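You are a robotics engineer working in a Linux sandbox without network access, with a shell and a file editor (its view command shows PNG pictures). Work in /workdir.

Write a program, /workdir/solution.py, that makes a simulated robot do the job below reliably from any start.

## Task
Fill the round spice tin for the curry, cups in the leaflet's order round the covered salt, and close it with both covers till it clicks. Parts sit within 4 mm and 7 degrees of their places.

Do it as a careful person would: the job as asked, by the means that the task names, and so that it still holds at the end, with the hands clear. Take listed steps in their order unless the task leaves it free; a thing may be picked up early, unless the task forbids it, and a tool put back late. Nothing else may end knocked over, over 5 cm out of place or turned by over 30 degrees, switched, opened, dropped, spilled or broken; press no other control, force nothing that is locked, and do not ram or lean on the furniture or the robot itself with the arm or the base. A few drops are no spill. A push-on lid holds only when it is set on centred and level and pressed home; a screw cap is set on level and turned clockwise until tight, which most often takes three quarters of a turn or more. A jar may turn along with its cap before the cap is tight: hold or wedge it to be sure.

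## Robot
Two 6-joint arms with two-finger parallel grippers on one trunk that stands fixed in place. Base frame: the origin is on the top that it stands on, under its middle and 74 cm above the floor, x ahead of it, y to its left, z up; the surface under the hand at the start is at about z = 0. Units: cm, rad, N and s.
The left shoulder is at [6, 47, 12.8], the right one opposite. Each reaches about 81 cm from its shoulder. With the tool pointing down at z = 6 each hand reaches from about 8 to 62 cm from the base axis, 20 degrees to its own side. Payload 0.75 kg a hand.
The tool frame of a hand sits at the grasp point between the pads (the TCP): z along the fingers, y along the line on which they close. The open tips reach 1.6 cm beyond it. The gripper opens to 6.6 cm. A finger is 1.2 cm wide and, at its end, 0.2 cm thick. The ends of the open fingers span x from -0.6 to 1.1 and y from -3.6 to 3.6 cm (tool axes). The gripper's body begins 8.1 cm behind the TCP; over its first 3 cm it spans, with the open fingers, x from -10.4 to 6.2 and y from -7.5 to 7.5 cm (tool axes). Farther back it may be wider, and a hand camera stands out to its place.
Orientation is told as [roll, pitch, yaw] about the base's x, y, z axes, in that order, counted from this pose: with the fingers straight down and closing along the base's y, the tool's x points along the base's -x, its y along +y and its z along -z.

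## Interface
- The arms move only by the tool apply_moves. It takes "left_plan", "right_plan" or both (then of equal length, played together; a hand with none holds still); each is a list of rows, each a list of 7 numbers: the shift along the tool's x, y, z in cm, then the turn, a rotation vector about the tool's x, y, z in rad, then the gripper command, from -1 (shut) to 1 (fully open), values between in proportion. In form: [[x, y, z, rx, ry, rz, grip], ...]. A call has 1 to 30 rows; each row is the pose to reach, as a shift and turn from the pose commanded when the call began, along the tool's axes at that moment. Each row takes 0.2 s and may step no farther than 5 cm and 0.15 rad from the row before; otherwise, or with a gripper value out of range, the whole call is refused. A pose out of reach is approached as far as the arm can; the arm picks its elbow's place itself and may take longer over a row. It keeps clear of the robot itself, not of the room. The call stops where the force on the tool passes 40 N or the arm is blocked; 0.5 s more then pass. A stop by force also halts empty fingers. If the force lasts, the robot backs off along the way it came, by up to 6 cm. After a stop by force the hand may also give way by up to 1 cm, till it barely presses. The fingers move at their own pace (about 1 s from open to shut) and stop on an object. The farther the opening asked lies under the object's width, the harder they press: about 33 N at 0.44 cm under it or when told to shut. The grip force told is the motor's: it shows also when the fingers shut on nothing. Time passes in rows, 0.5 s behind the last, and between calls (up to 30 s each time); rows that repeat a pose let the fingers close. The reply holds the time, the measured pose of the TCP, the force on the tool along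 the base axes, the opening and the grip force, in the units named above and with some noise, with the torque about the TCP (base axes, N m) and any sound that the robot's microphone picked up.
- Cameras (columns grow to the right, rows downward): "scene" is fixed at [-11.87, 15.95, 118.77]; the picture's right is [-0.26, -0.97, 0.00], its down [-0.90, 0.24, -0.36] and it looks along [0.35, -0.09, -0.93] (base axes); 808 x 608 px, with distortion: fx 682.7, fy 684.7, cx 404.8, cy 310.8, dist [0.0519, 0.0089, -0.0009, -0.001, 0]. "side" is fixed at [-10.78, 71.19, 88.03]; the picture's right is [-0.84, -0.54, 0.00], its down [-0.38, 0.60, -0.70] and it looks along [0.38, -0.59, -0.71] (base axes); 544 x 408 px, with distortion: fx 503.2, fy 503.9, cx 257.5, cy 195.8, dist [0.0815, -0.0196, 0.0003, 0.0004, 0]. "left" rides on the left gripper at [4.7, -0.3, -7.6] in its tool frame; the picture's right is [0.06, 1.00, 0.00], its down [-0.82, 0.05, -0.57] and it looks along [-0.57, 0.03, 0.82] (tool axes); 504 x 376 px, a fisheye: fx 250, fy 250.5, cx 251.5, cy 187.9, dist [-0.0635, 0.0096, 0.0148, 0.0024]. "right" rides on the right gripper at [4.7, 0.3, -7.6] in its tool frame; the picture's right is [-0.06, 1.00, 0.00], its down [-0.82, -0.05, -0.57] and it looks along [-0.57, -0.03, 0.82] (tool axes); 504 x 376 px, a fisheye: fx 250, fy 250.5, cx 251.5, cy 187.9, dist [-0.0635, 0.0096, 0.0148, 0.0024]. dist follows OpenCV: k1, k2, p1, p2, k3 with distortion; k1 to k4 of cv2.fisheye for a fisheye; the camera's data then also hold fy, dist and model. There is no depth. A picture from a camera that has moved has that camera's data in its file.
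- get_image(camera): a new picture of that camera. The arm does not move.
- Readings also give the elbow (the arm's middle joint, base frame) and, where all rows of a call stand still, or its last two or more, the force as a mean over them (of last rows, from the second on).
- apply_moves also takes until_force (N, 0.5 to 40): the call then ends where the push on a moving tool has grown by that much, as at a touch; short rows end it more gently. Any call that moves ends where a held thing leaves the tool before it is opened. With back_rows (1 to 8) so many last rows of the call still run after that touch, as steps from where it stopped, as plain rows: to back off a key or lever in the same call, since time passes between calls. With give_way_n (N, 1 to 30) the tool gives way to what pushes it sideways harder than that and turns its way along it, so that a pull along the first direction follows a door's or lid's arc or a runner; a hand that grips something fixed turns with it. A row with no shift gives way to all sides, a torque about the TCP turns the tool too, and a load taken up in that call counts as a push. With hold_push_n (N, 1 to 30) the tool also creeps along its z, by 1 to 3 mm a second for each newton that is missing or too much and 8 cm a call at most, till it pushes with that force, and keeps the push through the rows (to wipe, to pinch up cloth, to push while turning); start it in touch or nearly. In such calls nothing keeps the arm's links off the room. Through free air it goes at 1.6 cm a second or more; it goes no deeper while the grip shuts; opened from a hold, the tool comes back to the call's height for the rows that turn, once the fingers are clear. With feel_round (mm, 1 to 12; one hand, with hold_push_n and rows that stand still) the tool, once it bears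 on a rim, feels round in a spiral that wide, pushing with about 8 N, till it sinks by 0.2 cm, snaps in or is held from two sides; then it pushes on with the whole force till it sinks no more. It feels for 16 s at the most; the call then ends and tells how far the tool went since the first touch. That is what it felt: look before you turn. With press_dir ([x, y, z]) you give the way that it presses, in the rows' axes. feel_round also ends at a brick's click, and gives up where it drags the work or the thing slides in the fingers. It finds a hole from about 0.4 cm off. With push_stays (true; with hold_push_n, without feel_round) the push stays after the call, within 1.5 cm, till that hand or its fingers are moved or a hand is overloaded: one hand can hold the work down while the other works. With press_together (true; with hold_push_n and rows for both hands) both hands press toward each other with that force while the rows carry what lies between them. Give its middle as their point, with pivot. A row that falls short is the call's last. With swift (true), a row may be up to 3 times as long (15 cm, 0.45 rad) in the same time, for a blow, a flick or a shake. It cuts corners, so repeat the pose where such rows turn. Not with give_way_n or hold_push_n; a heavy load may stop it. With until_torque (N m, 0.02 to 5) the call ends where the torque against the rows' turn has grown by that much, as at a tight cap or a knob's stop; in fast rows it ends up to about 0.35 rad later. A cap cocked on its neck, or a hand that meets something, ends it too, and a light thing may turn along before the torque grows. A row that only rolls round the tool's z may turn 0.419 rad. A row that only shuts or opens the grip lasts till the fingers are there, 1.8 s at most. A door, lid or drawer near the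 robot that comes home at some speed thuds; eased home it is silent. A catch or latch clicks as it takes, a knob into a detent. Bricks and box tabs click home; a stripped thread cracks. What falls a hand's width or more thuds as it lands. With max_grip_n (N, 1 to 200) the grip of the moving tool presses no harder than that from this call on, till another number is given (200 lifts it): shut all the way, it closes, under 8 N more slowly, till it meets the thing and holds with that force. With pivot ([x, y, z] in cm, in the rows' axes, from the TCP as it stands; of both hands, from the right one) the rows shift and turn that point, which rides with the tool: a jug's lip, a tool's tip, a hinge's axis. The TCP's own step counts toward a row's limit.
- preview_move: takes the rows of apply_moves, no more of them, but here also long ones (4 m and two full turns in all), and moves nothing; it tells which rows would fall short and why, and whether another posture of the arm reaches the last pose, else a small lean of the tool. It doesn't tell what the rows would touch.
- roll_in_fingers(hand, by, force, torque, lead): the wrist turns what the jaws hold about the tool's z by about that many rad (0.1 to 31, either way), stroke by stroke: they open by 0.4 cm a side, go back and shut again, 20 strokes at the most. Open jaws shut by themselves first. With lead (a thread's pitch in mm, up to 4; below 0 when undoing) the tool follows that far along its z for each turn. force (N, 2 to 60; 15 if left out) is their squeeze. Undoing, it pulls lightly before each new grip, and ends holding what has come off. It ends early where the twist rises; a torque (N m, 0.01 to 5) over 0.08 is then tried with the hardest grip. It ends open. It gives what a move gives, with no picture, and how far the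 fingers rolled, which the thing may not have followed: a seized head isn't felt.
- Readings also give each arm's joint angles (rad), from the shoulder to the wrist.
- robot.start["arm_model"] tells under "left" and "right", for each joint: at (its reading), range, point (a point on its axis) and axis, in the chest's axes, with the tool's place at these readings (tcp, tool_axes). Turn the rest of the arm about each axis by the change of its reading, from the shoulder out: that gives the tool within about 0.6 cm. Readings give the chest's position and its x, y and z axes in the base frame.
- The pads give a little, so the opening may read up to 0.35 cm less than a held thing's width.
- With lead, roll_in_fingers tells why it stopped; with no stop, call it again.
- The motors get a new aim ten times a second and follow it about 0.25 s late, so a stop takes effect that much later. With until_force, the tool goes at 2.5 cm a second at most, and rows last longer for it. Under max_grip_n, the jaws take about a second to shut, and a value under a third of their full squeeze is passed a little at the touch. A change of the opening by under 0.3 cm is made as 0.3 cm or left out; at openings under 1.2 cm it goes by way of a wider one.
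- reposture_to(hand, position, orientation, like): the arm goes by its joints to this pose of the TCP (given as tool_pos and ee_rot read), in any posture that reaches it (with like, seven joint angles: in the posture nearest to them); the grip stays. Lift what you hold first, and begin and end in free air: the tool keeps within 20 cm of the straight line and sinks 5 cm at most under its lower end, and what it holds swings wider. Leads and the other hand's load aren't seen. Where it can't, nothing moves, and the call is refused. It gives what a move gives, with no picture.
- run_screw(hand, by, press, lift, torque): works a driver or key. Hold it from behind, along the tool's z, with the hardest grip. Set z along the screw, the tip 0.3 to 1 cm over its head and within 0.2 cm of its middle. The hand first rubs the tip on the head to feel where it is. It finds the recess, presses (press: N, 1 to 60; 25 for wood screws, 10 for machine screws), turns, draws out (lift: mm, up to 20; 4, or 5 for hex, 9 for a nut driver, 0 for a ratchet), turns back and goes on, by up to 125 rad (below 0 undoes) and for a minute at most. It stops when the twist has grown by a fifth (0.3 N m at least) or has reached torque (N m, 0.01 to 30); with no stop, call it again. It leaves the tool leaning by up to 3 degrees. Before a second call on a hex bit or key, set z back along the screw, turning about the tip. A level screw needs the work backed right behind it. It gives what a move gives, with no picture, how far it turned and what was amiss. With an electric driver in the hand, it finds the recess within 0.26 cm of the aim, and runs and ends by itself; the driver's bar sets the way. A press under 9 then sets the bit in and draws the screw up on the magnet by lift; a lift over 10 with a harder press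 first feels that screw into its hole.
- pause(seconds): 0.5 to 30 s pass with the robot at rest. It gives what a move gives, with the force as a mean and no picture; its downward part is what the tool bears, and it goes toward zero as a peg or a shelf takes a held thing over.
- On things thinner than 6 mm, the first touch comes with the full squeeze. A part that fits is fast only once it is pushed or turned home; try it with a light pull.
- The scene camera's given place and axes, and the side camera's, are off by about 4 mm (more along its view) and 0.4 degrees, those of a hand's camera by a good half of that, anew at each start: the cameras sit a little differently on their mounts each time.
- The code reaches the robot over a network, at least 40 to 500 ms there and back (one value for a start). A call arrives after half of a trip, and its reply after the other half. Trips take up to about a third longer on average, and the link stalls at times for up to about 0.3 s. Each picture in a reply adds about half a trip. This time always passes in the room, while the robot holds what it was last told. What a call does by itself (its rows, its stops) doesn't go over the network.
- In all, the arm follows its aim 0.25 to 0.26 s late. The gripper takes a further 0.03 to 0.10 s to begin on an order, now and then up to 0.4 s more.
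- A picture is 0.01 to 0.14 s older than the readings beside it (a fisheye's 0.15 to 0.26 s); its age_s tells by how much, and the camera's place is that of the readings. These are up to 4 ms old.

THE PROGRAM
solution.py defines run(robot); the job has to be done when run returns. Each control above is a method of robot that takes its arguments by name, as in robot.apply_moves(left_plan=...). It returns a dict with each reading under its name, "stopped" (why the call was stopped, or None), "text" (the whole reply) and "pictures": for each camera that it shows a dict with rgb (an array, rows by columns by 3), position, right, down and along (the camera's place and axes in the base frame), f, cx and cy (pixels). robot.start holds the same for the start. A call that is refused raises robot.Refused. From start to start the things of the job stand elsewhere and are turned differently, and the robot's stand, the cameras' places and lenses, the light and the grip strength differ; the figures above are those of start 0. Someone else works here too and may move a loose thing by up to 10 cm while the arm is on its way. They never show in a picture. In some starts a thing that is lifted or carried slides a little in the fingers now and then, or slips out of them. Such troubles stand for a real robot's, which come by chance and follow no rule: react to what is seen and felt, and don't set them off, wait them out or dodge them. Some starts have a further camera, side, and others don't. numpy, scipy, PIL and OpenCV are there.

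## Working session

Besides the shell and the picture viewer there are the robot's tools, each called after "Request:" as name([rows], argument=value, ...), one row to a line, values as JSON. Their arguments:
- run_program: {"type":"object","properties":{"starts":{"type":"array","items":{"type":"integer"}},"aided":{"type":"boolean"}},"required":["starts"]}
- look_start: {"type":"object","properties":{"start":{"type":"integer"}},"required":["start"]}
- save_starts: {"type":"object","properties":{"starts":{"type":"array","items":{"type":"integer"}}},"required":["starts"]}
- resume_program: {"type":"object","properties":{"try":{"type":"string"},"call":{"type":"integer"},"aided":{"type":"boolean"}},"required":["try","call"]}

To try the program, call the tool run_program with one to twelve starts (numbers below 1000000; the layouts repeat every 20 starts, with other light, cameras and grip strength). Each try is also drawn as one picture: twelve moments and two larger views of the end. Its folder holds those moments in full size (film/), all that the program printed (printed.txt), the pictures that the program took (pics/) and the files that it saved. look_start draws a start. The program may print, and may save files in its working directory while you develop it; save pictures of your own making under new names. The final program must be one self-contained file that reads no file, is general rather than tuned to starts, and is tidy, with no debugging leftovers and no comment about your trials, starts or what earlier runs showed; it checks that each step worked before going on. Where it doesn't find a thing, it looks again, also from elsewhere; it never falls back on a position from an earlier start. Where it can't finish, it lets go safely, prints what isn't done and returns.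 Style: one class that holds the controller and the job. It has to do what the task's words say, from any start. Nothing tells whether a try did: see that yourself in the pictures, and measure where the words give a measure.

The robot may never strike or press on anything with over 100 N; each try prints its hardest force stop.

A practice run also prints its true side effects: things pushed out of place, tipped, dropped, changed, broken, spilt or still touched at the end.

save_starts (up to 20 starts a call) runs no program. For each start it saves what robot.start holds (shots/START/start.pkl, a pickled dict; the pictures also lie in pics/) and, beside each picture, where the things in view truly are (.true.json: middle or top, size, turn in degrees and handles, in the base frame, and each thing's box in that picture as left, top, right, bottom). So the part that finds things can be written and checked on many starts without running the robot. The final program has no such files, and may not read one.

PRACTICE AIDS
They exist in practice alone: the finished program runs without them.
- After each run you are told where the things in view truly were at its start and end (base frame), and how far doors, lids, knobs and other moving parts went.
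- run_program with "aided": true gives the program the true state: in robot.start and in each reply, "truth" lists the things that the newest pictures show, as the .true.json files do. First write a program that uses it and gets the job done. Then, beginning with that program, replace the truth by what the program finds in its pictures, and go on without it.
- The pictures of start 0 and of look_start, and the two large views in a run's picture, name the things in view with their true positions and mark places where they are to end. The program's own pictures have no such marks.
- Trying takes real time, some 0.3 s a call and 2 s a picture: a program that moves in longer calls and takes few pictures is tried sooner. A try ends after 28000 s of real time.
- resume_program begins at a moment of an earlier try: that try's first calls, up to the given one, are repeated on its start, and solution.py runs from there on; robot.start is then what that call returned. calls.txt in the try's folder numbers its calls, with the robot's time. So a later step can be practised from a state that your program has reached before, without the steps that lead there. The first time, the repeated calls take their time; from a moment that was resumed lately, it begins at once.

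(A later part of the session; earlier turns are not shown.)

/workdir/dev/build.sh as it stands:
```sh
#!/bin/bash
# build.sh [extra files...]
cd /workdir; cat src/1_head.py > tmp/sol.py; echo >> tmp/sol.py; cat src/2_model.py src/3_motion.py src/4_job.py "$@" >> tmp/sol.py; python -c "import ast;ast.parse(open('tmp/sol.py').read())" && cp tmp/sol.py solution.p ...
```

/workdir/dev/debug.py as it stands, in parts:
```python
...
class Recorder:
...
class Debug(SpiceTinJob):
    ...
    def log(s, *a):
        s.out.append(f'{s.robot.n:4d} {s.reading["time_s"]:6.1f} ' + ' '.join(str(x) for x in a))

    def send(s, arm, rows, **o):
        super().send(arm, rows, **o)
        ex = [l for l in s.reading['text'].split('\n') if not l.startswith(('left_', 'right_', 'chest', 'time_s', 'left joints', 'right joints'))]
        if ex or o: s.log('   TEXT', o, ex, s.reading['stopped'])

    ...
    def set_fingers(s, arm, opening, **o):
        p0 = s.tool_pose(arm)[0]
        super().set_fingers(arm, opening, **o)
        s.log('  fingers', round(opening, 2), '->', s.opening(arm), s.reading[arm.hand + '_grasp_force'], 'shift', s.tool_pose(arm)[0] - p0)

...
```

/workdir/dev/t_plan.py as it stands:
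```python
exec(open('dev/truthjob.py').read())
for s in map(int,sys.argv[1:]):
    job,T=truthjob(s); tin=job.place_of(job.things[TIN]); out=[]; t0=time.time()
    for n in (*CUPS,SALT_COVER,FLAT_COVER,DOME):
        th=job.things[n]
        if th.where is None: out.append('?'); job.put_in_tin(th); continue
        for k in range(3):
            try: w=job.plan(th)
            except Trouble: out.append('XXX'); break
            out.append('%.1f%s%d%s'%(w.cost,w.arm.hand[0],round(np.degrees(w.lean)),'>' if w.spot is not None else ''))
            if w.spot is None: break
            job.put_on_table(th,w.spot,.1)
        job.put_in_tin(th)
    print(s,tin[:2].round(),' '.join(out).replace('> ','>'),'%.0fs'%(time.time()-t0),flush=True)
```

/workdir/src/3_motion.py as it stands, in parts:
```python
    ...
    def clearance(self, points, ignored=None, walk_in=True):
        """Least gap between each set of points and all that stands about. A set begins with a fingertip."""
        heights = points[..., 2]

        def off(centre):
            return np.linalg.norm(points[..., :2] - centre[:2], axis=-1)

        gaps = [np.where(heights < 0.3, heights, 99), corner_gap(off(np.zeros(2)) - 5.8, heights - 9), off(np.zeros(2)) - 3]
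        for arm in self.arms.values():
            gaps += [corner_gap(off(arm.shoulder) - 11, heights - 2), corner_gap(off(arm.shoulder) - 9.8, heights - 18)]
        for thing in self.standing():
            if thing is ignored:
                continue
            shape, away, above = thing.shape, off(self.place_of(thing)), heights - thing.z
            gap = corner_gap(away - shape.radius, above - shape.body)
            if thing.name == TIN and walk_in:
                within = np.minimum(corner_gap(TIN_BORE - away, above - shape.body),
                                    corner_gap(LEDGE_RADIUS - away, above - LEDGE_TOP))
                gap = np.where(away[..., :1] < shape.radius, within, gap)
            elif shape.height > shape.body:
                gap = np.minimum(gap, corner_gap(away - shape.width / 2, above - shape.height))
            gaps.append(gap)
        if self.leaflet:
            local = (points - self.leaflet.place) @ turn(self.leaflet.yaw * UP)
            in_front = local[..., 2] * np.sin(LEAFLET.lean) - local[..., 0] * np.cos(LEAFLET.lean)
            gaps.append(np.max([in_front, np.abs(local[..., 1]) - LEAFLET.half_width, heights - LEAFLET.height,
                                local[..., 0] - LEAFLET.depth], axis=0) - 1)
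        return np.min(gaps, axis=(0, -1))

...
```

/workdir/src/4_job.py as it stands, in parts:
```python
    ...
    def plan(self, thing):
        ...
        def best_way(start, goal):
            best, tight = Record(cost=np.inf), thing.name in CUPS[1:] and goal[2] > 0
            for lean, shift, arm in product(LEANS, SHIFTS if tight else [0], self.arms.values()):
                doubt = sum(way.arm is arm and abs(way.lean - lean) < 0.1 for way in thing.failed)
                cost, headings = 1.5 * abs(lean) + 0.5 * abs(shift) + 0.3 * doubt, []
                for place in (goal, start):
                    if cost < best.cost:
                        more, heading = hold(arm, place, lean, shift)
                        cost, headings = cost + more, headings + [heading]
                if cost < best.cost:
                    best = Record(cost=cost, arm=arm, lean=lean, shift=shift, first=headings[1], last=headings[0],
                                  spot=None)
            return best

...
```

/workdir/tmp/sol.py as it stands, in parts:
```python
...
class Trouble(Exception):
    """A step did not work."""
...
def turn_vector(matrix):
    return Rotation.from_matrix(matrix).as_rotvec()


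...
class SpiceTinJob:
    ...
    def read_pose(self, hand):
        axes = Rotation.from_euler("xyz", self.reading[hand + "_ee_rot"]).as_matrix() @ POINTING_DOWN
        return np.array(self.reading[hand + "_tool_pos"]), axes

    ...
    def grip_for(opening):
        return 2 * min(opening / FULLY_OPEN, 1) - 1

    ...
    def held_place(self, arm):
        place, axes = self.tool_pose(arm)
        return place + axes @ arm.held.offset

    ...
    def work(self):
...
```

View /workdir/shots/17/pics/000_scene.png

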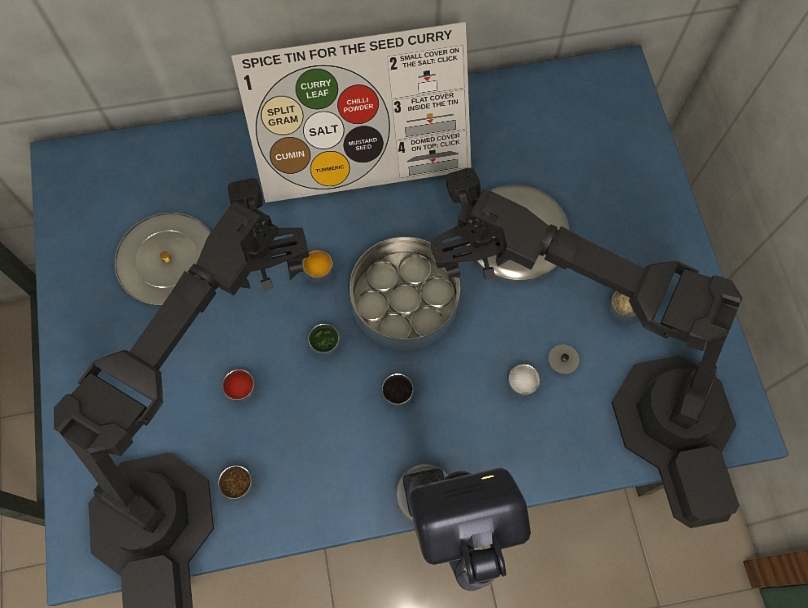

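```bash
cd /workdir; sed -i 's/corner_gap(off(arm.shoulder) - 9.8, heights - 18)/corner_gap(off(arm.shoulder) - 10.8, heights - 18)/' src/3_motion.py; sed -i 's/0.5 \* abs(shift) + 0.3 \* doubt, \[\]/0.5 * abs(shift) + 0.3 * doubt ** 2, []/' src/4_job.py; dev/build.sh; export OMP_NUM_THREADS=1; (python dev/t_plan.py 0 1 2 3 4 5 6 7 8 9 > tmp/p1.txt 2>&1 &  python dev/t_plan.py 10 11 12 13 14 15 16 17 18 19 > tmp/p2.txt 2>&1; wait); cat tmp/p1.txt tmp/p2.txt
```

```text
0 [42. -6.] 0.1r5 0.6r20 2.2l15>0.5r-5 0.3r-5 1.7l0>0.5r-5 1.6l5 2.4r15 0.8r5 0.8l30 0.3r10 8s
1 [47. 12.] 0.1l0 0.9l-20 1.0l15 1.6l25 0.4l-5 0.5l-5 2.7r15>1.0l5 0.8l0 0.1l0 1.3r0>0.1l5 5s
2 [33. -5.] 0.0r0 0.9l30 1.1l35 0.3r-5 0.9l0 0.3l0 0.8r5 0.7r0 0.4l15 0.0r0 5s
3 [43.  6.] 0.9l25 0.6l20 1.2l20 2.1r0>0.9l5 0.4l-5 0.4l0 2.4r0>1.2l5 1.5r35 0.2l5 0.9r30 7s
4 [40.  0.] 0.4r15 0.9l25 0.9r0 2.9l35>0.5r0 1.0l5 0.4l-5 1.5l5 0.9r15 0.4l15 0.4r15 8s
5 [37.  5.] 0.3l10 0.4l10 0.7l15 0.6r0 0.4l-5 0.4l-5 2.3r0>1.1l5 0.9r20 0.0l0 0.6r20 5s
6 [ 35. -10.] 0.0r0 0.3r0 0.9r15 0.3r-5 0.8r15 1.5r35 0.8r5 0.7r0 0.8l25 0.0r0 5s
7 [39. -1.] 0.3r10 0.9l25 1.3l35 0.4r-5 0.9r10 0.4l-5 2.4r0>1.2l5 0.8r10 0.4l15 0.3r10 6s
8 [32.  2.] 0.1r5 0.5l-10 0.6l15 0.4r-5 0.6l-5 0.4l-5 1.3l5 0.8r5 0.0l0 0.3r10 5s
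9 [ 19. -11.] 0.0r0 1.1l30 1.0l30 0.4r-5 0.9r20 1.2r35 1.9r15 0.7r0 0.4l15 0.0r0 10s
10 [39.  0.] 0.4r10 0.8l25 0.9r0 0.7r-5 0.7l0 0.4l-5 2.3r0>1.1l5 0.9r10 0.3l10 0.4r15 7s
11 [47. -1.] 0.7r25 1.2l40 3.6l35 0.9r0 2.2l-10 1.1r35 3.5r40 1.3r25 0.7l25 0.7r25 5s
12 [43. 14.] 0.5l20 0.3l5 0.4l5 2.6r30>0.5l-5 0.3l-5 0.5l-5 1.4l10 1.4l35 0.0l0 1.2r0>0.0l0 6s
13 [42. -1.] 0.4r15 1.0l30 1.7l35 0.4r0 0.8l0 1.0l5 3.1l-20 0.9r15 0.5l20 0.5r15 5s
14 [36. -7.] 0.0r0 1.1l35 1.6l0>0.4r-5 0.6r0 1.1l0 1.0l0 1.2r5 1.3r-15 0.7l25 0.0r0 8s
15 [36. -1.] 0.1r5 0.8l25 0.5r-5 1.3r-15 0.6l0 0.3l-5 1.9l10 0.8r5 0.3l10 0.2r5 5s
16 [40.  0.] 0.4r15 0.9l25 1.5l-25 0.4r-5 2.0r35 0.4l-5 2.6r0>1.3l5 0.9r15 0.4l15 0.4r15 9s
17 [37. -4.] 0.0r0 0.9l30 1.8l5>0.4r-5 0.4r-5 0.6l0 1.7l-10 1.5r10 0.7r0 0.5l15 0.1r5 7s
18 [42. -2.] 0.7r5 0.8r25 1.5l35 0.4r-5 1.6l-5 0.5l0 2.2l-10 0.9r15 0.5l20 0.4r15 5s
19 [33.  7.] 0.9r-20 0.4l0 0.4l5 0.6l5 1.3r35 0.4l-5 2.2r0>1.0l5 0.9l15 0.0l0 0.6r20 7s
```

```bash
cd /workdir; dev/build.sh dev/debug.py
```

```text
(no output)
```

Request:
run_program(starts=[17,2,8,10,18,19], aided=true)

```text
start 17: the program ran to its end; ended at 494 s after 318 calls; force stops 0; side effects: none; picture: runs/015_start17/film.png
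truly, at the start (base frame, cm): round spice tin middle [37.1, -3.6, 3.3], turned -179.0 degrees; salt cup middle [16.6, -21.6, 1.7], turned -14.0 degrees; turmeric cup middle [46.2, 11.6, 1.7], turned -175.0 degrees; mustard seed cup middle [19.2, 1.3, 1.7], turned 84.0 degrees; chilli powder cup middle [25.5, 29.2, 1.7], turned -157.0 degrees; curry leaf cup middle [31.2, 12.8, 1.7], turned 94.0 degrees; split gram cup middle [27.4, -44.0, 1.7], turned 91.0 degrees; cumin cup middle [8.4, 31.8, 1.7], turned 19.0 degrees; flat inner cover middle [54.3, 40.2, 0.9], turned 132.0 degrees; salt cover middle [19.7, -30.3, 1.0], turned -75.0 degrees; domed cover middle [46.7, -28.0, 2.1], turned -85.0 degrees; leaflet middle [71.9, -1.3, 13.3], turned -91.0 degrees
truly, at the end (base frame, cm): round spice tin middle [37.0, -3.5, 3.3], turned -179.0 degrees; salt cup middle [37.0, -3.5, 2.1], turned -25.0 degrees; mustard seed cup middle [31.5, -6.8, 2.1], turned 32.0 degrees; chilli powder cup middle [37.1, -10.0, 2.1], turned 164.0 degrees; curry leaf cup middle [42.5, -6.6, 2.1], turned 102.0 degrees; split gram cup middle [42.4, -0.2, 2.1], turned 114.0 degrees; cumin cup middle [36.8, 2.8, 2.1], turned 19.0 degrees; flat inner cover middle [37.0, -3.6, 6.2], turned 79.0 degrees; salt cover middle [37.0, -3.5, 4.3], turned -73.0 degrees; domed cover middle [37.0, -3.5, 7.7], turned -54.0 degrees
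The tin is filled and has clicked shut.
calls 318 time 494.1 cpu 35

start 2: the program ran to its end; ended at 541 s after 300 calls; force stops 0; side effects: none; picture: runs/015_start2/film.png
truly, at the start (base frame, cm): round spice tin middle [32.9, -5.2, 3.3], turned -88.0 degrees; salt cup middle [14.3, -1.5, 1.7], turned -59.0 degrees; turmeric cup middle [27.1, 11.0, 1.7], turned 6.0 degrees; mustard seed cup middle [12.2, -12.2, 1.7], turned 172.0 degrees; chilli powder cup middle [49.3, 8.8, 1.7], turned 158.0 degrees; curry leaf cup middle [21.3, 29.0, 1.7], turned 40.0 degrees; split gram cup middle [30.9, -24.2, 1.7], turned -89.0 degrees; cumin cup middle [9.9, 25.0, 1.7], turned 171.0 degrees; flat inner cover middle [45.9, 33.5, 0.9], turned 180.0 degrees; salt cover middle [44.6, -23.9, 1.0], turned 169.0 degrees; domed cover middle [39.3, -43.2, 2.1], turned 79.0 degrees; leaflet middle [67.7, -10.9, 13.3], turned -92.0 degrees
truly, at the end (base frame, cm): round spice tin middle [32.8, -5.3, 3.3], turned -87.0 degrees; salt cup middle [32.9, -5.3, 2.1], turned -81.0 degrees; turmeric cup middle [26.5, -5.6, 2.1], turned 89.0 degrees; mustard seed cup middle [29.9, -10.9, 2.1], turned 147.0 degrees; chilli powder cup middle [36.3, -10.6, 2.1], turned 113.0 degrees; curry leaf cup middle [39.2, -4.9, 2.1], turned 81.0 degrees; split gram cup middle [35.7, 0.4, 2.1], turned -67.0 degrees; cumin cup middle [29.4, 0.0, 2.1], turned -173.0 degrees; flat inner cover middle [32.9, -5.2, 6.3], turned 136.0 degrees; salt cover middle [32.9, -5.3, 4.3], turned -166.0 degrees; domed cover middle [32.8, -5.3, 7.7], turned 131.0 degrees
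The tin is filled and has clicked shut.
calls 300 time 540.7 cpu 33

start 8: the program ran to its end; ended at 530 s after 321 calls; force stops 0; side effects: none; picture: runs/015_start8/film.png
truly, at the start (base frame, cm): round spice tin middle [31.8, 1.6, 3.3], turned 180.0 degrees; salt cup middle [20.9, -19.7, 1.7], turned -106.0 degrees; turmeric cup middle [13.6, 7.6, 1.7], turned -177.0 degrees; mustard seed cup middle [39.1, -14.7, 1.7], turned -59.0 degrees; chilli powder cup middle [22.8, 18.6, 1.7], turned -112.0 degrees; curry leaf cup middle [-3.6, 33.3, 1.7], turned -150.0 degrees; split gram cup middle [10.9, -0.6, 1.7], turned 111.0 degrees; cumin cup middle [20.3, 37.6, 1.7], turned -104.0 degrees; flat inner cover middle [39.1, 28.3, 0.9], turned -82.0 degrees; salt cover middle [20.5, -33.9, 1.0], turned 120.0 degrees; domed cover middle [39.5, -35.2, 2.1], turned -86.0 degrees; leaflet middle [62.3, 2.1, 13.3], turned -88.0 degrees
truly, at the end (base frame, cm): round spice tin middle [31.8, 1.4, 3.3], turned 179.0 degrees; salt cup middle [31.7, 1.4, 2.1], turned -105.0 degrees; turmeric cup middle [26.3, -1.6, 2.1], turned -94.0 degrees; mustard seed cup middle [31.7, -5.0, 2.1], turned -25.0 degrees; chilli powder cup middle [37.3, -1.9, 2.1], turned -101.0 degrees; curry leaf cup middle [37.4, 4.5, 2.1], turned -175.0 degrees; split gram cup middle [31.9, 7.7, 2.1], turned -12.0 degrees; cumin cup middle [26.4, 4.8, 2.1], turned -110.0 degrees; flat inner cover middle [31.8, 1.5, 6.3], turned -113.0 degrees; salt cover middle [31.7, 1.4, 4.3], turned 138.0 degrees; domed cover middle [31.8, 1.4, 7.7], turned -44.0 degrees
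T 126 the turmeric is not where it was
The tin is filled and has clicked shut.
calls 321 time 530.1 cpu 33

start 10: the program ran to its end; ended at 693 s after 371 calls; force stops 0; side effects: none; picture: runs/015_start10/film.png
truly, at the start (base frame, cm): round spice tin middle [38.9, 0.2, 3.3], turned -89.0 degrees; salt cup middle [32.1, -16.9, 1.7], turned -144.0 degrees; turmeric cup middle [40.7, 18.3, 1.7], turned -173.0 degrees; mustard seed cup middle [51.9, -16.5, 1.7], turned -97.0 degrees; chilli powder cup middle [9.9, 4.6, 1.7], turned 70.0 degrees; curry leaf cup middle [19.6, 9.3, 1.7], turned 125.0 degrees; split gram cup middle [16.6, -23.1, 1.7], turned 8.0 degrees; cumin cup middle [31.5, 22.3, 1.7], turned 179.0 degrees; flat inner cover middle [37.9, 38.8, 0.9], turned 172.0 degrees; salt cover middle [26.1, -40.3, 1.0], turned 61.0 degrees; domed cover middle [47.9, -40.8, 2.1], turned -59.0 degrees; leaflet middle [67.0, 6.3, 13.3], turned -88.0 degrees
truly, at the end (base frame, cm): round spice tin middle [38.9, 0.2, 3.3], turned -89.0 degrees; salt cup middle [38.8, 0.2, 2.1], turned -136.0 degrees; turmeric cup middle [32.6, 0.0, 2.1], turned 41.0 degrees; mustard seed cup middle [35.8, -5.3, 2.1], turned 128.0 degrees; chilli powder cup middle [42.2, -5.3, 2.1], turned 72.0 degrees; curry leaf cup middle [45.2, 0.3, 2.1], turned -180.0 degrees; split gram cup middle [41.9, 5.8, 2.1], turned 164.0 degrees; cumin cup middle [35.7, 5.6, 2.1], turned 154.0 degrees; flat inner cover middle [39.0, 0.2, 6.3], turned 136.0 degrees; salt cover middle [38.8, 0.2, 4.3], turned 98.0 degrees; domed cover middle [38.9, 0.2, 7.7], turned -16.0 degrees
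T 21 w 9 (right hand): the held thing left the tool
T 94 w 8 (right hand): the held thing left the tool
The tin is filled and has clicked shut.
calls 371 time 692.5 cpu 39

start 18: the program ran to its end; ended at 632 s after 347 calls; force stops 0; side effects: none; picture: runs/015_start18/film.png
truly, at the start (base frame, cm): round spice tin middle [41.5, -1.5, 3.3], turned -88.0 degrees; salt cup middle [14.6, -30.9, 1.7], turned -90.0 degrees; turmeric cup middle [34.3, 17.8, 1.7], turned 142.0 degrees; mustard seed cup middle [24.7, -14.4, 1.7], turned 143.0 degrees; chilli powder cup middle [19.8, 16.6, 1.7], turned 53.0 degrees; curry leaf cup middle [20.8, 5.8, 1.7], turned 72.0 degrees; split gram cup middle [17.6, -4.6, 1.7], turned -30.0 degrees; cumin cup middle [31.1, 28.3, 1.7], turned 78.0 degrees; flat inner cover middle [41.2, 48.9, 0.9], turned -171.0 degrees; salt cover middle [38.5, -18.1, 1.0], turned 43.0 degrees; domed cover middle [52.3, -43.0, 2.1], turned -155.0 degrees; leaflet middle [69.9, -0.8, 13.3], turned -96.0 degrees
truly, at the end (base frame, cm): round spice tin middle [41.2, -1.7, 3.3], turned -87.0 degrees; flat inner cover middle [41.2, -1.5, 6.2], turned 132.0 degrees; domed cover middle [41.2, -1.7, 7.7], turned -112.0 degrees
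T 302 w 9 (right hand): the held thing left the tool
The tin is filled and has clicked shut.
calls 347 time 631.7 cpu 35

start 19: the program ran to its end; ended at 582 s after 346 calls; force stops 0; side effects: none; picture: runs/015_start19/film.png
truly, at the start (base frame, cm): round spice tin middle [33.4, 7.3, 3.3], turned 5.0 degrees; salt cup middle [14.8, -33.2, 1.7], turned 156.0 degrees; turmeric cup middle [50.0, 1.5, 1.7], turned -122.0 degrees; mustard seed cup middle [15.6, 7.8, 1.7], turned -37.0 degrees; chilli powder cup middle [38.3, 26.5, 1.7], turned 154.0 degrees; curry leaf cup middle [8.1, 29.8, 1.7], turned -146.0 degrees; split gram cup middle [7.9, -21.1, 1.7], turned 143.0 degrees; cumin cup middle [25.2, 35.1, 1.7], turned -102.0 degrees; flat inner cover middle [43.4, 44.7, 0.9], turned -93.0 degrees; salt cover middle [22.6, -9.8, 1.0], turned 124.0 degrees; domed cover middle [47.7, -38.6, 2.1], turned 145.0 degrees; leaflet middle [67.7, 8.3, 13.3], turned -86.0 degrees
truly, at the end (base frame, cm): round spice tin middle [33.4, 7.0, 3.3], turned 6.0 degrees; salt cup middle [33.4, 6.9, 2.1], turned -40.0 degrees; turmeric cup middle [27.6, 9.5, 2.1], turned -60.0 degrees; mustard seed cup middle [28.2, 3.3, 2.1], turned -113.0 degrees; chilli powder cup middle [34.0, 0.8, 2.1], turned 84.0 degrees; curry leaf cup middle [39.2, 4.4, 2.1], turned -53.0 degrees; split gram cup middle [38.5, 10.7, 2.1], turned -112.0 degrees; cumin cup middle [32.8, 13.2, 2.1], turned -162.0 degrees; flat inner cover middle [33.4, 7.1, 6.3], turned -146.0 degrees; salt cover middle [33.4, 6.9, 4.3], turned 142.0 degrees; domed cover middle [33.4, 7.0, 7.7], turned -161.0 degrees
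T 197 w 6 (right hand): the held thing left the tool
The tin is filled and has clicked shut.
calls 346 time 581.8 cpu 36
```

```bash
cd /workdir; for s in 8 10 18 19; do echo "== $s"; grep -E "TROUBLE|MOVED|POSE|RESCUE|EXAMINED|SEATS|RELAY|SLID" runs/015_start$s/log.txt | cut -c1-230; done; for s in 17 2; do echo "== $s"; grep -E "TROUBLE|MOVED|POSE|RESCUE|EXAMINED|SEATS|RELAY|SLID" runs/015_start$s/log.txt | cut -c1-230; done; cat dev/held.py
```

```text
== 8
  10   21.1 SEATS 29.5 true -30.0
 126  208.5 MOVED turmeric [13.6, 7.6, 1.7] [17.8, 12.9, 1.7] 0 -177.0 -177.0
 126  208.5 TROUBLE the turmeric is not where it was
== 10
  10   23.6 SEATS 1.0 true 1.0
  21   46.3 TROUBLE stopped in row 9 (right hand): the held thing left the tool; the commanded pose is now the measured one
  33   67.1 EXAMINED salt [ 32.53 -16.75] True table
  94  177.4 TROUBLE stopped in row 8 (right hand): the held thing left the tool; the commanded pose is now the measured one
 106  201.8 EXAMINED chilli powder [10.1   4.82] True table
 213  392.4 PICK split gram [ 16.69 -22.99   0.  ] right cost 2.3 lean 0 shift 0.00 head 66 RELAY [14.  0.  0.]
== 18
  10   24.0 SEATS 2.0 true 2.0
 302  547.3 TROUBLE stopped in row 9 (right hand): the held thing left the tool; the commanded pose is now the measured one
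 313  565.0 EXAMINED domed cover [ 51.98 -42.52] True table
== 19
  10   21.3 SEATS -24.5 true -25.0
  91  151.4  look left 5  inn [-0.02  0.    0.  ] HELD 1.00 SLID off [ 0.57 -0.06  3.91] at [33.57  1.46  4.59] tilt [0.1 0.1] true [33.9, 1.2] [4.6, 8.1] 1
 184  298.0 PICK split gram [  7.51 -21.04   0.  ] right cost 2.0 lean 0 shift 0.00 head 87 RELAY [14.  0.  0.]
 197  326.0 TROUBLE stopped in row 6 (right hand): the held thing left the tool; the commanded pose is now the measured one
 209  349.4 EXAMINED split gram [13.74 -0.08] True table
== 17
  10   20.9 SEATS -29.0 true -29.0
  64   95.7 PICK chilli powder [25.74 29.31  0.  ] left cost 1.8 lean 5 shift 0.00 head -42 RELAY [14.  -7.5  0. ]
== 2
  10   23.0 SEATS 2.5 true 2.0
"""held.py runs...: per hold, estimate minus truth (z, tilt) over the looks"""
import sys,re,numpy as np
np.set_printoptions(precision=2,suppress=True,linewidth=200)
num=lambda s:np.array([float(x) for x in re.findall(r'-?\d+\.?\d*',s)])
tot=0
for run in sys.argv[1:]:
    holds=[]
    for l in open(run+'/log.txt'):
        if ' PICK ' in l: holds.append((re.search(r'PICK (.*?) \[',l)[1],[]))
        m=re.search(r'HELD ([\d.]+)( SLID)? off (\[.*?\]) at (\[.*?\]) tilt (\[.*?\]) true (\[.*?\]) (\[.*?\]) (\S+)',l)
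        if m: holds[-1][1].append((int(l[:4]),float(m[1]),bool(m[2]),num(m[3]),num(m[4]),np.hypot(*num(m[5])),num(m[6]),num(m[7]),float(m[8])))
    for n,H in holds:
        if not H: continue
        tot+=1
        dz=np.array([h[4][2]-(h[7].mean()-{'salt cover':.95,'flat cover':.85,'domed cover':2.15}.get(n,1.7)) for h in H]); tt=np.array([h[8] for h in H]); et=np.array([h[5] for h in H])
        if np.ptp(dz)>.45 or tt.max()>3 or any(h[2] for h in H) or min(h[1] for h in H)<.7:
            print(run[-10:],n[:8],H[0][0],'dz',' '.join('%.1f'%d for d in dz),'| tilt',' '.join('%d/%d'%(a,round(b)) for a,b in zip(tt,et)),'|',' '.join('%d%s'%(h[1]*100,'S'*h[2]) for h in H))
print(tot)
```

View /workdir/runs/015_start18/film.png

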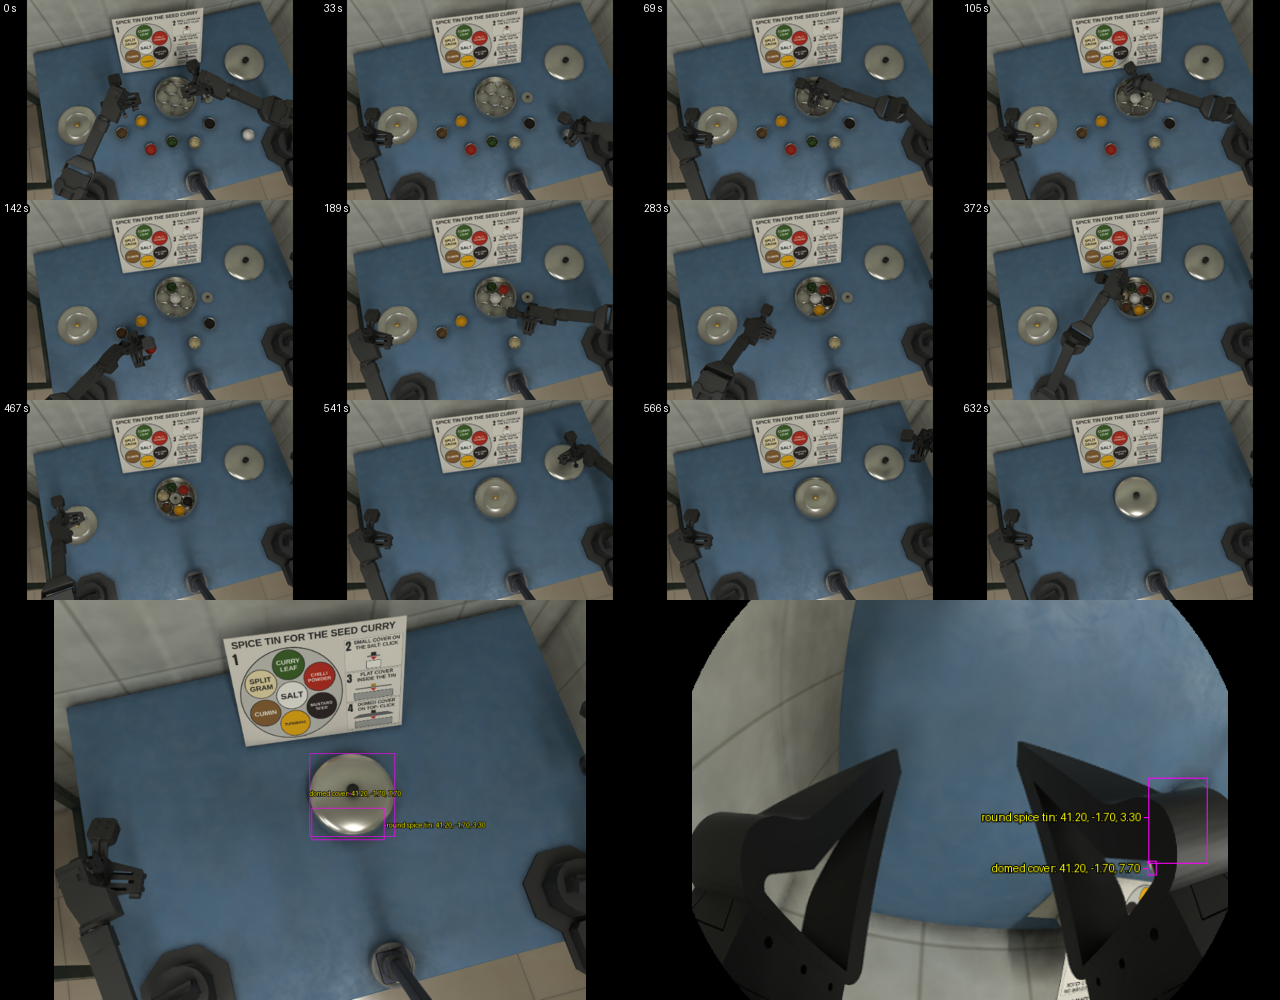

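```bash
cd /workdir; cat > dev/chaos.py <<'EOF'


class Chaos(Debug):
    """drops parts on purpose, to practise the recovery"""
    P, ONLY, PHASES = 0.6, None, ('travel', 'travel', 'over', 'down')
    phase = doom = None

    def lift(s, arm, thing, place, up):
        super().lift(arm, thing, place, up)
        s.doom = None
        if thing.name not in s.dropped and (s.ONLY is None or thing.name in s.ONLY) and s.rng.random() < s.P:
            s.doom = s.rng.choice(s.PHASES)

    def travel(s, arm, goal):
        s.phase = 'travel'
        try: super().travel(arm, goal)
        finally: s.phase = 'down'

    def aim(s, arm, aims):
        if not (arm.held and s.doom and (s.doom == s.phase or s.doom == 'over' and s.phase == 'travel')) or len(aims) < 6:
            return super().aim(arm, aims)
        k = s.rng.integers(2, len(aims) - 4) if s.doom == 'travel' else max(1, len(aims) - s.rng.integers(5, 9)) if s.doom == 'over' else s.rng.integers(0, 2)
        aims = aims[:k + 3]; thing = arm.held.thing; s.dropped.add(thing.name)
        place, axes = arm.command; g = s.grip_for(thing.shape.width + 1)
        s.send(arm, [np.r_[(at - place) @ axes, turn_vector(axes.T @ R), -1 if i < k else g] for i, (at, R) in enumerate(aims)])
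        arm.command = aims[-1]; s.set_fingers(arm, 0)
        s.log('DROP', thing.name, s.doom, s.held_place(arm)); s.doom = None
        arm.command, arm.play, arm.bias = s.read_pose(arm.hand), np.zeros(6), np.zeros(6)
        raise Trouble('drop ' + thing.name)

    def note(s, t):
        s.log('TROUBLE', t)


def run(robot):
    rec = Recorder(robot)
    job = Chaos(rec); job.out = []; job.dropped = set(); job.rng = np.random.default_rng()
    t0 = _time.process_time()
    try:
        job.work()
    except Exception:
        job.log(traceback.format_exc()); print(traceback.format_exc()[-500:])
    finally:
        print('calls', rec.n, 'time', job.reading['time_s'], 'cpu %.0f' % (_time.process_time() - t0))
        open('log.txt', 'w').write('\n'.join(job.out) + '\n')
        if type(robot).__name__ != 'Replay': pickle.dump((robot.start, rec.calls), open('rec.pkl', 'wb')); pickle.dump(job.snaps, open('snaps.pkl', 'wb'))
EOF
cat > dev/ev.sh <<'EOF'
#!/bin/bash
for r in "$@"; do echo "== $r"; grep -E "TROUBLE|MOVED|POSE|RESCUE|EXAMINED|SLID|DROP|Error" $r/log.txt | grep -v "TROUBLE drop" | sed 's/; the commanded pose is now the measured one//; s/  */ /g' | cut -c1-${W:-200}; done
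EOF
chmod +x dev/ev.sh; dev/build.sh dev/debug.py dev/chaos.py
```

```text
(no output)
```

Request:
run_program(starts=[0,2,5,8], aided=true)

```text
start 0: the program ran to its end; ended at 555 s after 272 calls; force stops 0; side effects: none; picture: runs/016_start0/film.png
truly, at the start (base frame, cm): round spice tin middle [42.2, -5.5, 3.3], turned -98.0 degrees; salt cup middle [29.4, -45.0, 1.7], turned -91.0 degrees; turmeric cup middle [43.7, 16.4, 1.7], turned 50.0 degrees; mustard seed cup middle [44.1, -24.8, 1.7], turned 138.0 degrees; chilli powder cup middle [53.6, 11.6, 1.7], turned -23.0 degrees; curry leaf cup middle [22.9, 4.4, 1.7], turned 158.0 degrees; split gram cup middle [13.7, 4.6, 1.7], turned -75.0 degrees; cumin cup middle [26.9, 35.9, 1.7], turned 81.0 degrees; flat inner cover middle [54.1, 37.2, 0.9], turned 85.0 degrees; salt cover middle [20.5, -25.7, 1.0], turned 158.0 degrees; domed cover middle [48.0, -43.3, 2.1], turned -165.0 degrees; leaflet middle [73.7, 2.5, 13.3], turned -91.0 degrees
truly, at the end (base frame, cm): round spice tin middle [42.2, -5.5, 3.3], turned -98.0 degrees; salt cup middle [42.1, -5.5, 2.1], turned 105.0 degrees; turmeric cup middle [43.7, 16.4, 1.7], turned 50.0 degrees; mustard seed cup middle [44.3, -25.2, 1.7], turned 138.0 degrees; chilli powder cup middle [14.6, 16.2, 2.8], turned 146.0 degrees; curry leaf cup middle [48.5, -6.3, 2.1], turned 78.0 degrees; split gram cup middle [13.7, 4.6, 1.7], turned -75.0 degrees; cumin cup middle [26.9, 35.9, 1.7], turned 81.0 degrees; flat inner cover middle [54.1, 37.2, 0.9], turned 85.0 degrees; salt cover middle [20.5, -25.7, 1.0], turned 158.0 degrees; domed cover middle [48.0, -43.3, 2.1], turned -165.0 degrees
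Not done. Not in place: chilli powder, mustard seed, turmeric, cumin, split gram, salt cover, flat cover, domed cover.
calls 272 time 554.5 cpu 52

start 2: the program ran to its end; ended at 721 s after 395 calls; force stops 0; side effects: none; picture: runs/016_start2/film.png
truly, at the start (base frame, cm): round spice tin middle [32.9, -5.2, 3.3], turned -88.0 degrees; salt cup middle [14.3, -1.5, 1.7], turned -59.0 degrees; turmeric cup middle [27.1, 11.0, 1.7], turned 6.0 degrees; mustard seed cup middle [12.2, -12.2, 1.7], turned 172.0 degrees; chilli powder cup middle [49.3, 8.8, 1.7], turned 158.0 degrees; curry leaf cup middle [21.3, 29.0, 1.7], turned 40.0 degrees; split gram cup middle [30.9, -24.2, 1.7], turned -89.0 degrees; cumin cup middle [9.9, 25.0, 1.7], turned 171.0 degrees; flat inner cover middle [45.9, 33.5, 0.9], turned 180.0 degrees; salt cover middle [44.6, -23.9, 1.0], turned 169.0 degrees; domed cover middle [39.3, -43.2, 2.1], turned 79.0 degrees; leaflet middle [67.7, -10.9, 13.3], turned -92.0 degrees
truly, at the end (base frame, cm): round spice tin middle [32.9, -5.3, 3.3], turned -87.0 degrees; flat inner cover middle [32.9, -5.2, 6.3], turned 135.0 degrees; domed cover middle [32.9, -5.3, 7.7], turned 132.0 degrees
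The tin is filled and has clicked shut.
calls 395 time 720.4 cpu 47

start 5: the program ran to its end; ended at 519 s after 299 calls; force stops 0; side effects: sp turmeric is still touched; picture: runs/016_start5/film.png
truly, at the start (base frame, cm): round spice tin middle [37.3, 5.0, 3.3], turned -89.0 degrees; salt cup middle [21.0, -7.5, 1.7], turned -64.0 degrees; turmeric cup middle [28.1, 23.7, 1.7], turned -6.0 degrees; mustard seed cup middle [31.5, -13.0, 1.7], turned 48.0 degrees; chilli powder cup middle [11.6, 25.7, 1.7], turned -87.0 degrees; curry leaf cup middle [11.9, 9.9, 1.7], turned 104.0 degrees; split gram cup middle [42.9, -11.9, 1.7], turned 40.0 degrees; cumin cup middle [46.7, 20.8, 1.7], turned 174.0 degrees; flat inner cover middle [42.1, 43.1, 0.9], turned -66.0 degrees; salt cover middle [7.7, -25.3, 1.0], turned -145.0 degrees; domed cover middle [36.4, -34.5, 2.1], turned 74.0 degrees; leaflet middle [63.4, -7.0, 13.3], turned -87.0 degrees
truly, at the end (base frame, cm): round spice tin middle [37.5, 5.2, 3.3], turned -91.0 degrees; salt cup middle [37.5, 5.2, 2.1], turned -45.0 degrees; turmeric cup middle [30.3, 51.8, 20.3], turned -123.0 degrees; mustard seed cup middle [34.2, -0.2, 2.1], turned 54.0 degrees; chilli powder cup middle [40.7, -0.3, 2.1], turned -87.0 degrees; curry leaf cup middle [43.9, 5.2, 2.1], turned 104.0 degrees; split gram cup middle [42.9, -11.9, 1.7], turned 40.0 degrees; cumin cup middle [46.7, 20.8, 1.7], turned 174.0 degrees; flat inner cover middle [42.1, 43.1, 0.9], turned -66.0 degrees; salt cover middle [7.7, -25.3, 1.0], turned -145.0 degrees; domed cover middle [36.4, -34.5, 2.1], turned 74.0 degrees
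Not done. Not in place: turmeric, cumin, split gram, salt cover, flat cover, domed cover.
calls 299 time 516.6 cpu 55

start 8: the program ran to its end; ended at 1095 s after 625 calls; force stops 0; side effects: none; picture: runs/016_start8/film.png
truly, at the start (base frame, cm): round spice tin middle [31.8, 1.6, 3.3], turned 180.0 degrees; salt cup middle [20.9, -19.7, 1.7], turned -106.0 degrees; turmeric cup middle [13.6, 7.6, 1.7], turned -177.0 degrees; mustard seed cup middle [39.1, -14.7, 1.7], turned -59.0 degrees; chilli powder cup middle [22.8, 18.6, 1.7], turned -112.0 degrees; curry leaf cup middle [-3.6, 33.3, 1.7], turned -150.0 degrees; split gram cup middle [10.9, -0.6, 1.7], turned 111.0 degrees; cumin cup middle [20.3, 37.6, 1.7], turned -104.0 degrees; flat inner cover middle [39.1, 28.3, 0.9], turned -82.0 degrees; salt cover middle [20.5, -33.9, 1.0], turned 120.0 degrees; domed cover middle [39.5, -35.2, 2.1], turned -86.0 degrees; leaflet middle [62.3, 2.1, 13.3], turned -88.0 degrees
truly, at the end (base frame, cm): round spice tin middle [31.7, 1.4, 3.3], turned -180.0 degrees; flat inner cover middle [31.6, 1.3, 6.3], turned -113.0 degrees; domed cover middle [31.7, 1.4, 7.7], turned -42.0 degrees
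The tin is filled and has clicked shut.
calls 625 time 1095.1 cpu 86
```

```bash
cd /workdir; dev/ev.sh runs/016_*
```

```text
== runs/016_start0
 22 48.5 DROP salt over [42.67 -8.09 8.01]
 33 68.2 EXAMINED salt [ 38.78 -23.28] True table
 76 137.4 DROP curry leaf down [48.31 -6.56 6.51]
 88 160.8 POSE curry leaf at [52.8 -7.8] score 1.04 mid [48.3 -6.51 1.85] up [0.07 0.04 1. ] tilt 5 true [48.4, -6.3, 2.1] 0
 88 160.8 RESCUE curry leaf right slant 29 tool z [ 0.42 -0.04 -0.91]
 95 177.5 look right 4 inn [-0.06 0.04 0.01] HELD 1.00 SLID off [ 1.22 -0.03 3.11] at [48.51 -6.54 8.51] tilt [0. 2.6] true [48.4, -6.2] [8.6, 12.0] 0
 97 182.3 look right 2 inn [-0.02 -0. -0.1 ] HELD 1.00 SLID off [1.17 0. 3.17] at [19.12 -7.71 8.71] tilt [-0. -0.2] true [19.1, -7.6] [8.6, 12.2] 2
 102 192.2 EXAMINED curry leaf [52.8 -7.8] True table
 133 246.2 MOVED chilli powder [53.6, 11.6, 1.7] [55.8, 19.1, 1.7] 0 -23.0 -23.0
 133 246.2 TROUBLE the chilli powder is not where it was
 149 281.9 DROP chilli powder over [26.59 0.79 8.76]
 160 302.9 POSE chilli powder at [15.2 15.6] score 0.35 mid [14.6 15.96 2.35] up [-0.05 -0.02 -1. ] tilt 177 true [14.6, 16.2, 2.8] 90
 160 302.9 EXAMINED chilli powder [15.2 15.6] False None
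 166 315.8 POSE chilli powder at [26.59 0.79] score 0.59 mid [37.99 -2.15 3.39] up [-0.51 0.45 -0.73] tilt 137 true [14.6, 16.2, 2.8] 90
 166 315.8 RESCUE chilli powder left slant 122 tool z [ 0.2 -0.16 -0.97]
 174 337.6 TROUBLE the chilli powder is not between the fingers
 187 364.4 POSE chilli powder at [52.6 -8.6] score 0.56 mid [ 62.4 -10.09 3.38] up [ 0.63 -0.01 0.78] tilt 39 true [14.6, 16.2, 2.8] 90
 187 364.4 RESCUE chilli powder right slant 79 tool z [ 0.64 0. -0.77]
 190 372.3 TROUBLE the chilli powder is not where it was
 201 394.8 POSE chilli powder at [52.6 -8.6] score 0.62 mid [62.88 -9.93 4.12] up [0.61 0. 0.79] tilt 37 true [14.6, 16.2, 2.8] 90
 201 394.8 RESCUE chilli powder right slant 77 tool z [ 0.64 -0. -0.77]
 206 409.0 TROUBLE the chilli powder is not between the fingers
 218 432.9 POSE chilli powder at [ 53.2 -11.4] score 0.54 mid [ 61.83 -12.83 4.95] up [0.61 0.01 0.79] tilt 38 true [14.6, 16.2, 2.8] 90
 218 432.9 RESCUE chilli powder right slant 66 tool z [ 0.45 0.25 -0.86]
 227 453.3 TROUBLE the chilli powder is not between the fingers
 239 476.9 POSE chilli powder at [53.4 -7.6] score 0.52 mid [48.38 -6.3 5.12] up [ 0.23 -0.02 -0.97] tilt 167 true [14.6, 16.2, 2.8] 90
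 239 476.9 RESCUE chilli powder left slant -136 tool z [ 0.69 -0.45 -0.57]
 243 491.1 TROUBLE the chilli powder is not where it was
 254 513.4 POSE chilli powder at [ 53.2 -11.4] score 0.46 mid [48.1 -6.36 5.16] up [ 0.2 -0.1 -0.97] tilt 167 true [14.6, 16.2, 2.8] 90
 254 513.4 EXAMINED chilli powder [ 53.2 -11.4] False None
 260 526.3 POSE chilli powder at [53.2 -7. ] score 0.59 mid [ 63.24 -10.56 8.44] up [-0.51 -0.01 -0.86] tilt 149 true [14.6, 16.2, 2.8] 90
 260 526.3 RESCUE chilli powder right slant -94 tool z [ 0.82 -0. -0.57]
 268 545.6 TROUBLE the chilli powder is not between the fingers
== runs/016_start2
 42 78.9 MOVED curry leaf [21.3, 29.0, 1.7] [28.7, 35.7, 1.7] 0 40.0 39.0
 42 78.9 TROUBLE the curry leaf is not where it was
 53 99.0 EXAMINED curry leaf [29.06 35.54] True table
 169 306.2 DROP cumin travel [27.89 1.04 8.02]
 180 327.2 EXAMINED cumin [20.32 7.92] True table
 281 507.9 DROP flat cover travel [46.61 23.42 8.89]
 293 527.8 EXAMINED flat cover [46.62 32.08] True table
 347 632.3 DROP domed cover travel [ 40.1 -18.9 9.89]
 358 651.4 EXAMINED domed cover [ 41.61 -26.83] True table
 376 683.6 look right 0 inn [ 0.02 0.02 -0.04] HELD 1.00 SLID off [ 0.87 -0.02 4.85] at [33.28 -5.63 9.65] tilt [-0.5 -0.1] true [33.0, -5.4] [9.6, 14.0] 0
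 378 686.0 look right 0 inn [ 0. 0. -0.] HELD 1.00 SLID off [ 0.86 -0.02 4.84] at [33.22 -5.41 8.97] tilt [-0.2 -0.1] true [32.9, -5.2] [8.9, 13.4] 0
 380 688.5 look right 0 inn [ 0. 0. -0.] HELD 1.00 SLID off [ 0.88 -0.02 4.84] at [33.18 -5.46 7.27] tilt [0.1 0.2] true [32.9, -5.3] [7.2, 11.7] 1
 383 693.5 look right 0 inn [ 0. 0. -0.] HELD 1.00 SLID off [ 0.89 -0.01 4.84] at [33.18 -5.4 5.63] tilt [-0.2 -0.2] true [32.9, -5.2] [5.7, 10.0] 0
== runs/016_start5
 49 77.5 DROP curry leaf over [42.22 4.36 8.37]
 60 95.7 POSE curry leaf at [45.6 12.2] score 0.49 mid [46.32 20.49 5.11] up [ 0.2 -0.08 -0.98] tilt 168 true [30.9, 4.9, 2.1] 0
 60 95.7 EXAMINED curry leaf [45.6 12.2] False None
 66 107.7 POSE curry leaf at [41.8 15.2] score 0.47 mid [46.54 20.49 4.99] up [-0.01 -0.16 -0.99] tilt 171 true [30.9, 4.9, 2.1] 0
 66 107.7 EXAMINED curry leaf [41.8 15.2] False None
 72 120.0 POSE curry leaf at [42.22 4.36] score 1.06 mid [30.69 4.41 1.92] up [ 0.07 -0.05 1. ] tilt 5 true [30.9, 4.9, 2.1] 0
 72 120.0 RESCUE curry leaf left slant -11 tool z [-0.26 0.05 -0.96]
 86 146.7 EXAMINED curry leaf [42.22 4.36] True table
 149 242.2 DROP mustard seed over [33.97 -2.87 8.24]
 160 260.5 EXAMINED mustard seed [32.41 -9.29] True table
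 202 324.9 DROP turmeric over [31.01 4.63 8.25]
 213 343.1 POSE turmeric at [37.2 15.8] score 0.50 mid [33.29 8.65 3.13] up [-0.26 0.74 -0.62] tilt 128 true [33.7, 10.8, 3.2] 90
 213 343.1 EXAMINED turmeric [37.2 15.8] False None
 219 354.9 POSE turmeric at [41.8 15.4] score 0.48 mid [41.13 3.42 7.29] up [-0.08 0.56 -0.82] tilt 145 true [33.7, 10.8, 3.2] 90
 219 354.9 EXAMINED turmeric [41.8 15.4] False None
 225 367.4 POSE turmeric at [31.01 4.63] score 0.52 mid [37.8 -1.32 5.28] up [-0.49 0.44 -0.75] tilt 139 true [33.7, 10.8, 3.2] 90
 225 367.4 RESCUE turmeric left slant 109 tool z [ 0.39 -0.31 -0.87]
 232 386.1 TROUBLE the turmeric is not between the fingers
 245 409.3 POSE turmeric at [45.8 12.2] score 0.50 mid [43.32 5.02 6.06] up [ 0.09 0.01 -1. ] tilt 175 true [33.7, 10.8, 3.2] 90
 245 409.3 RESCUE turmeric right slant -129 tool z [ 0.65 0.5 -0.57]
 249 422.1 TROUBLE the turmeric is not where it was
 259 439.6 POSE turmeric at [46. 11.8] score 0.48 mid [46.35 20.71 4.73] up [ 0.24 -0.16 -0.96] tilt 163 true [33.7, 10.8, 3.2] 90
 259 439.6 EXAMINED turmeric [46. 11.8] False None
 265 451.6 POSE turmeric at [41.8 15.4] score 0.50 mid [32.65 9.95 3.91] up [ 0.02 -0.97 0.23] tilt 77 true [33.7, 10.8, 3.2] 90
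 265 451.6 RESCUE turmeric right slant -36 tool z [-0.04 0.65 -0.76]
 272 472.5 TROUBLE the turmeric is not between the fingers
 276 482.5 MOVED turmeric [33.7, 10.8, 3.2] [34.8, 11.1, 3.5] 63 10.0 -24.0
 284 494.1 POSE turmeric at [35.6 15.6] score 0.52 mid [34.87 10.21 4.16] up [-0.13 0.75 -0.65] tilt 130 true [34.8, 11.1, 3.5] 63
 284 494.1 RESCUE turmeric left slant 112 tool z [-0.16 -0.33 -0.93]
 291 508.6 TROUBLE the left arm has no free way
 294 516.6 TROUBLE the left arm has no free way
 295 516.6 TROUBLE the left arm has no free way
 296 516.6 TROUBLE the left arm has no free way
 297 516.6 TROUBLE the left arm has no free way
 298 516.6 TROUBLE the left arm has no free way
 299 516.6 TROUBLE the left arm has no free way
== runs/016_start8
 51 94.4 DROP curry leaf travel [32.72 6.18 9.55]
 62 114.9 POSE curry leaf at [42.4 -2.6] score 0.43 mid [31.9 -4.97 2.21] up [-0.11 0.32 -0.94] tilt 161 true [20.1, 12.4, 2.8] 90
 62 114.9 EXAMINED curry leaf [42.4 -2.6] False None
 69 131.7 POSE curry leaf at [20.4 11.8] score 0.83 mid [20.25 12.31 2.86] up [-0.68 0.74 -0.01] tilt 91 true [20.1, 12.4, 2.8] 90
 69 131.7 RESCUE curry leaf left slant -101 tool z [-0.12 0.13 -0.98]
 83 160.8 EXAMINED curry leaf [20.4 11.8] True table
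 123 225.0 DROP chilli powder over [37.4 -1.46 7.76]
 134 245.9 POSE chilli powder at [42.4 -2.4] score 1.08 mid [33.77 3.73 5.41] up [-0.04 0.05 1. ] tilt 4 true [33.6, 3.8, 5.5] 0
 134 245.9 RESCUE chilli powder left slant 1 tool z [ 0.05 -0.07 -1. ]
 149 282.0 EXAMINED chilli powder [42.4 -2.4] True table
 179 332.6 MOVED mustard seed [39.1, -14.7, 1.7] [44.1, -18.9, 1.7] 0 -59.0 -57.0
 179 332.6 TROUBLE the mustard seed is not where it was
 190 352.1 EXAMINED mustard seed [ 44.25 -18.98] True table
 205 377.5 DROP mustard seed travel [31.92 -4.37 9.28]
 216 396.8 POSE mustard seed at [37.4 -9.6] score 0.91 mid [36.42 -9.45 2.74] up [ 0.31 -0.95 -0. ] tilt 90 true [36.2, -9.3, 2.8] 90
 216 396.8 RESCUE mustard seed right slant -35 tool z [-0.26 0.78 -0.57]
 231 427.0 EXAMINED mustard seed [37.4 -9.6] True table
 303 541.0 DROP cumin travel [25.55 29.41 8.13]
 314 562.3 EXAMINED cumin [22.85 38.13] True table
 359 639.1 DROP split gram down [31.95 7.65 6.89]
 371 659.3 POSE split gram at [39.2 19.8] score 0.47 mid [43.55 25.99 2.85] up [ 0.71 -0.06 0.7 ] tilt 45 true [31.8, 8.1, 2.1] 0
 371 659.3 EXAMINED split gram [39.2 19.8] False None
 378 676.3 POSE split gram at [42.6 -2.2] score 0.54 mid [43.57 0.67 3.38] up [-0.99 -0.05 0.13] tilt 83 true [31.8, 8.1, 2.1] 0
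 378 676.3 TROUBLE the split gram can't be gripped as it lies
 388 694.5 POSE split gram at [39.2 19.8] score 0.51 mid [43.24 25.69 2.91] up [ 0.72 -0.12 0.69] tilt 47 true [31.8, 8.1, 2.1] 0
 388 694.5 RESCUE split gram left slant 37 tool z [-0.17 0.03 -0.98]
 391 700.6 TROUBLE the split gram is not where it was
 402 718.9 POSE split gram at [39.2 19.8] score 0.46 mid [41.42 22.45 2.88] up [ 0.37 -0.74 0.56] tilt 56 true [31.8, 8.1, 2.1] 0
 402 718.9 EXAMINED split gram [39.2 19.8] False None
 408 731.8 POSE split gram at [31.95 7.65] score 0.91 mid [32.06 7.92 2.22] up [-0.06 -0.04 1. ] tilt 4 true [31.8, 8.1, 2.1] 0
 408 731.8 EXAMINED split gram [31.95 7.65] True tin
 423 759.1 DROP salt cover travel [ 30.82 -11.2 8.26]
 435 778.5 EXAMINED salt cover [ 28.11 -18.53] True table
 484 858.8 DROP flat cover over [34.69 5.72 10.15]
 495 877.7 POSE flat cover at [39.46 10.82] score 1.05 mid [36.6 10.11 6.85] up [-0.01 0.01 1. ] tilt 1 true [36.5, 10.2, 7.5] 0
 495 877.7 RESCUE flat cover left slant -1 tool z [-0. -0. -1.]
 511 908.5 EXAMINED flat cover [39.46 10.82] True table
 568 1004.3 DROP domed cover travel [ 41.12 -19.9 9.49]
 579 1020.5 EXAMINED domed cover [ 41.46 -29.69] True table
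```

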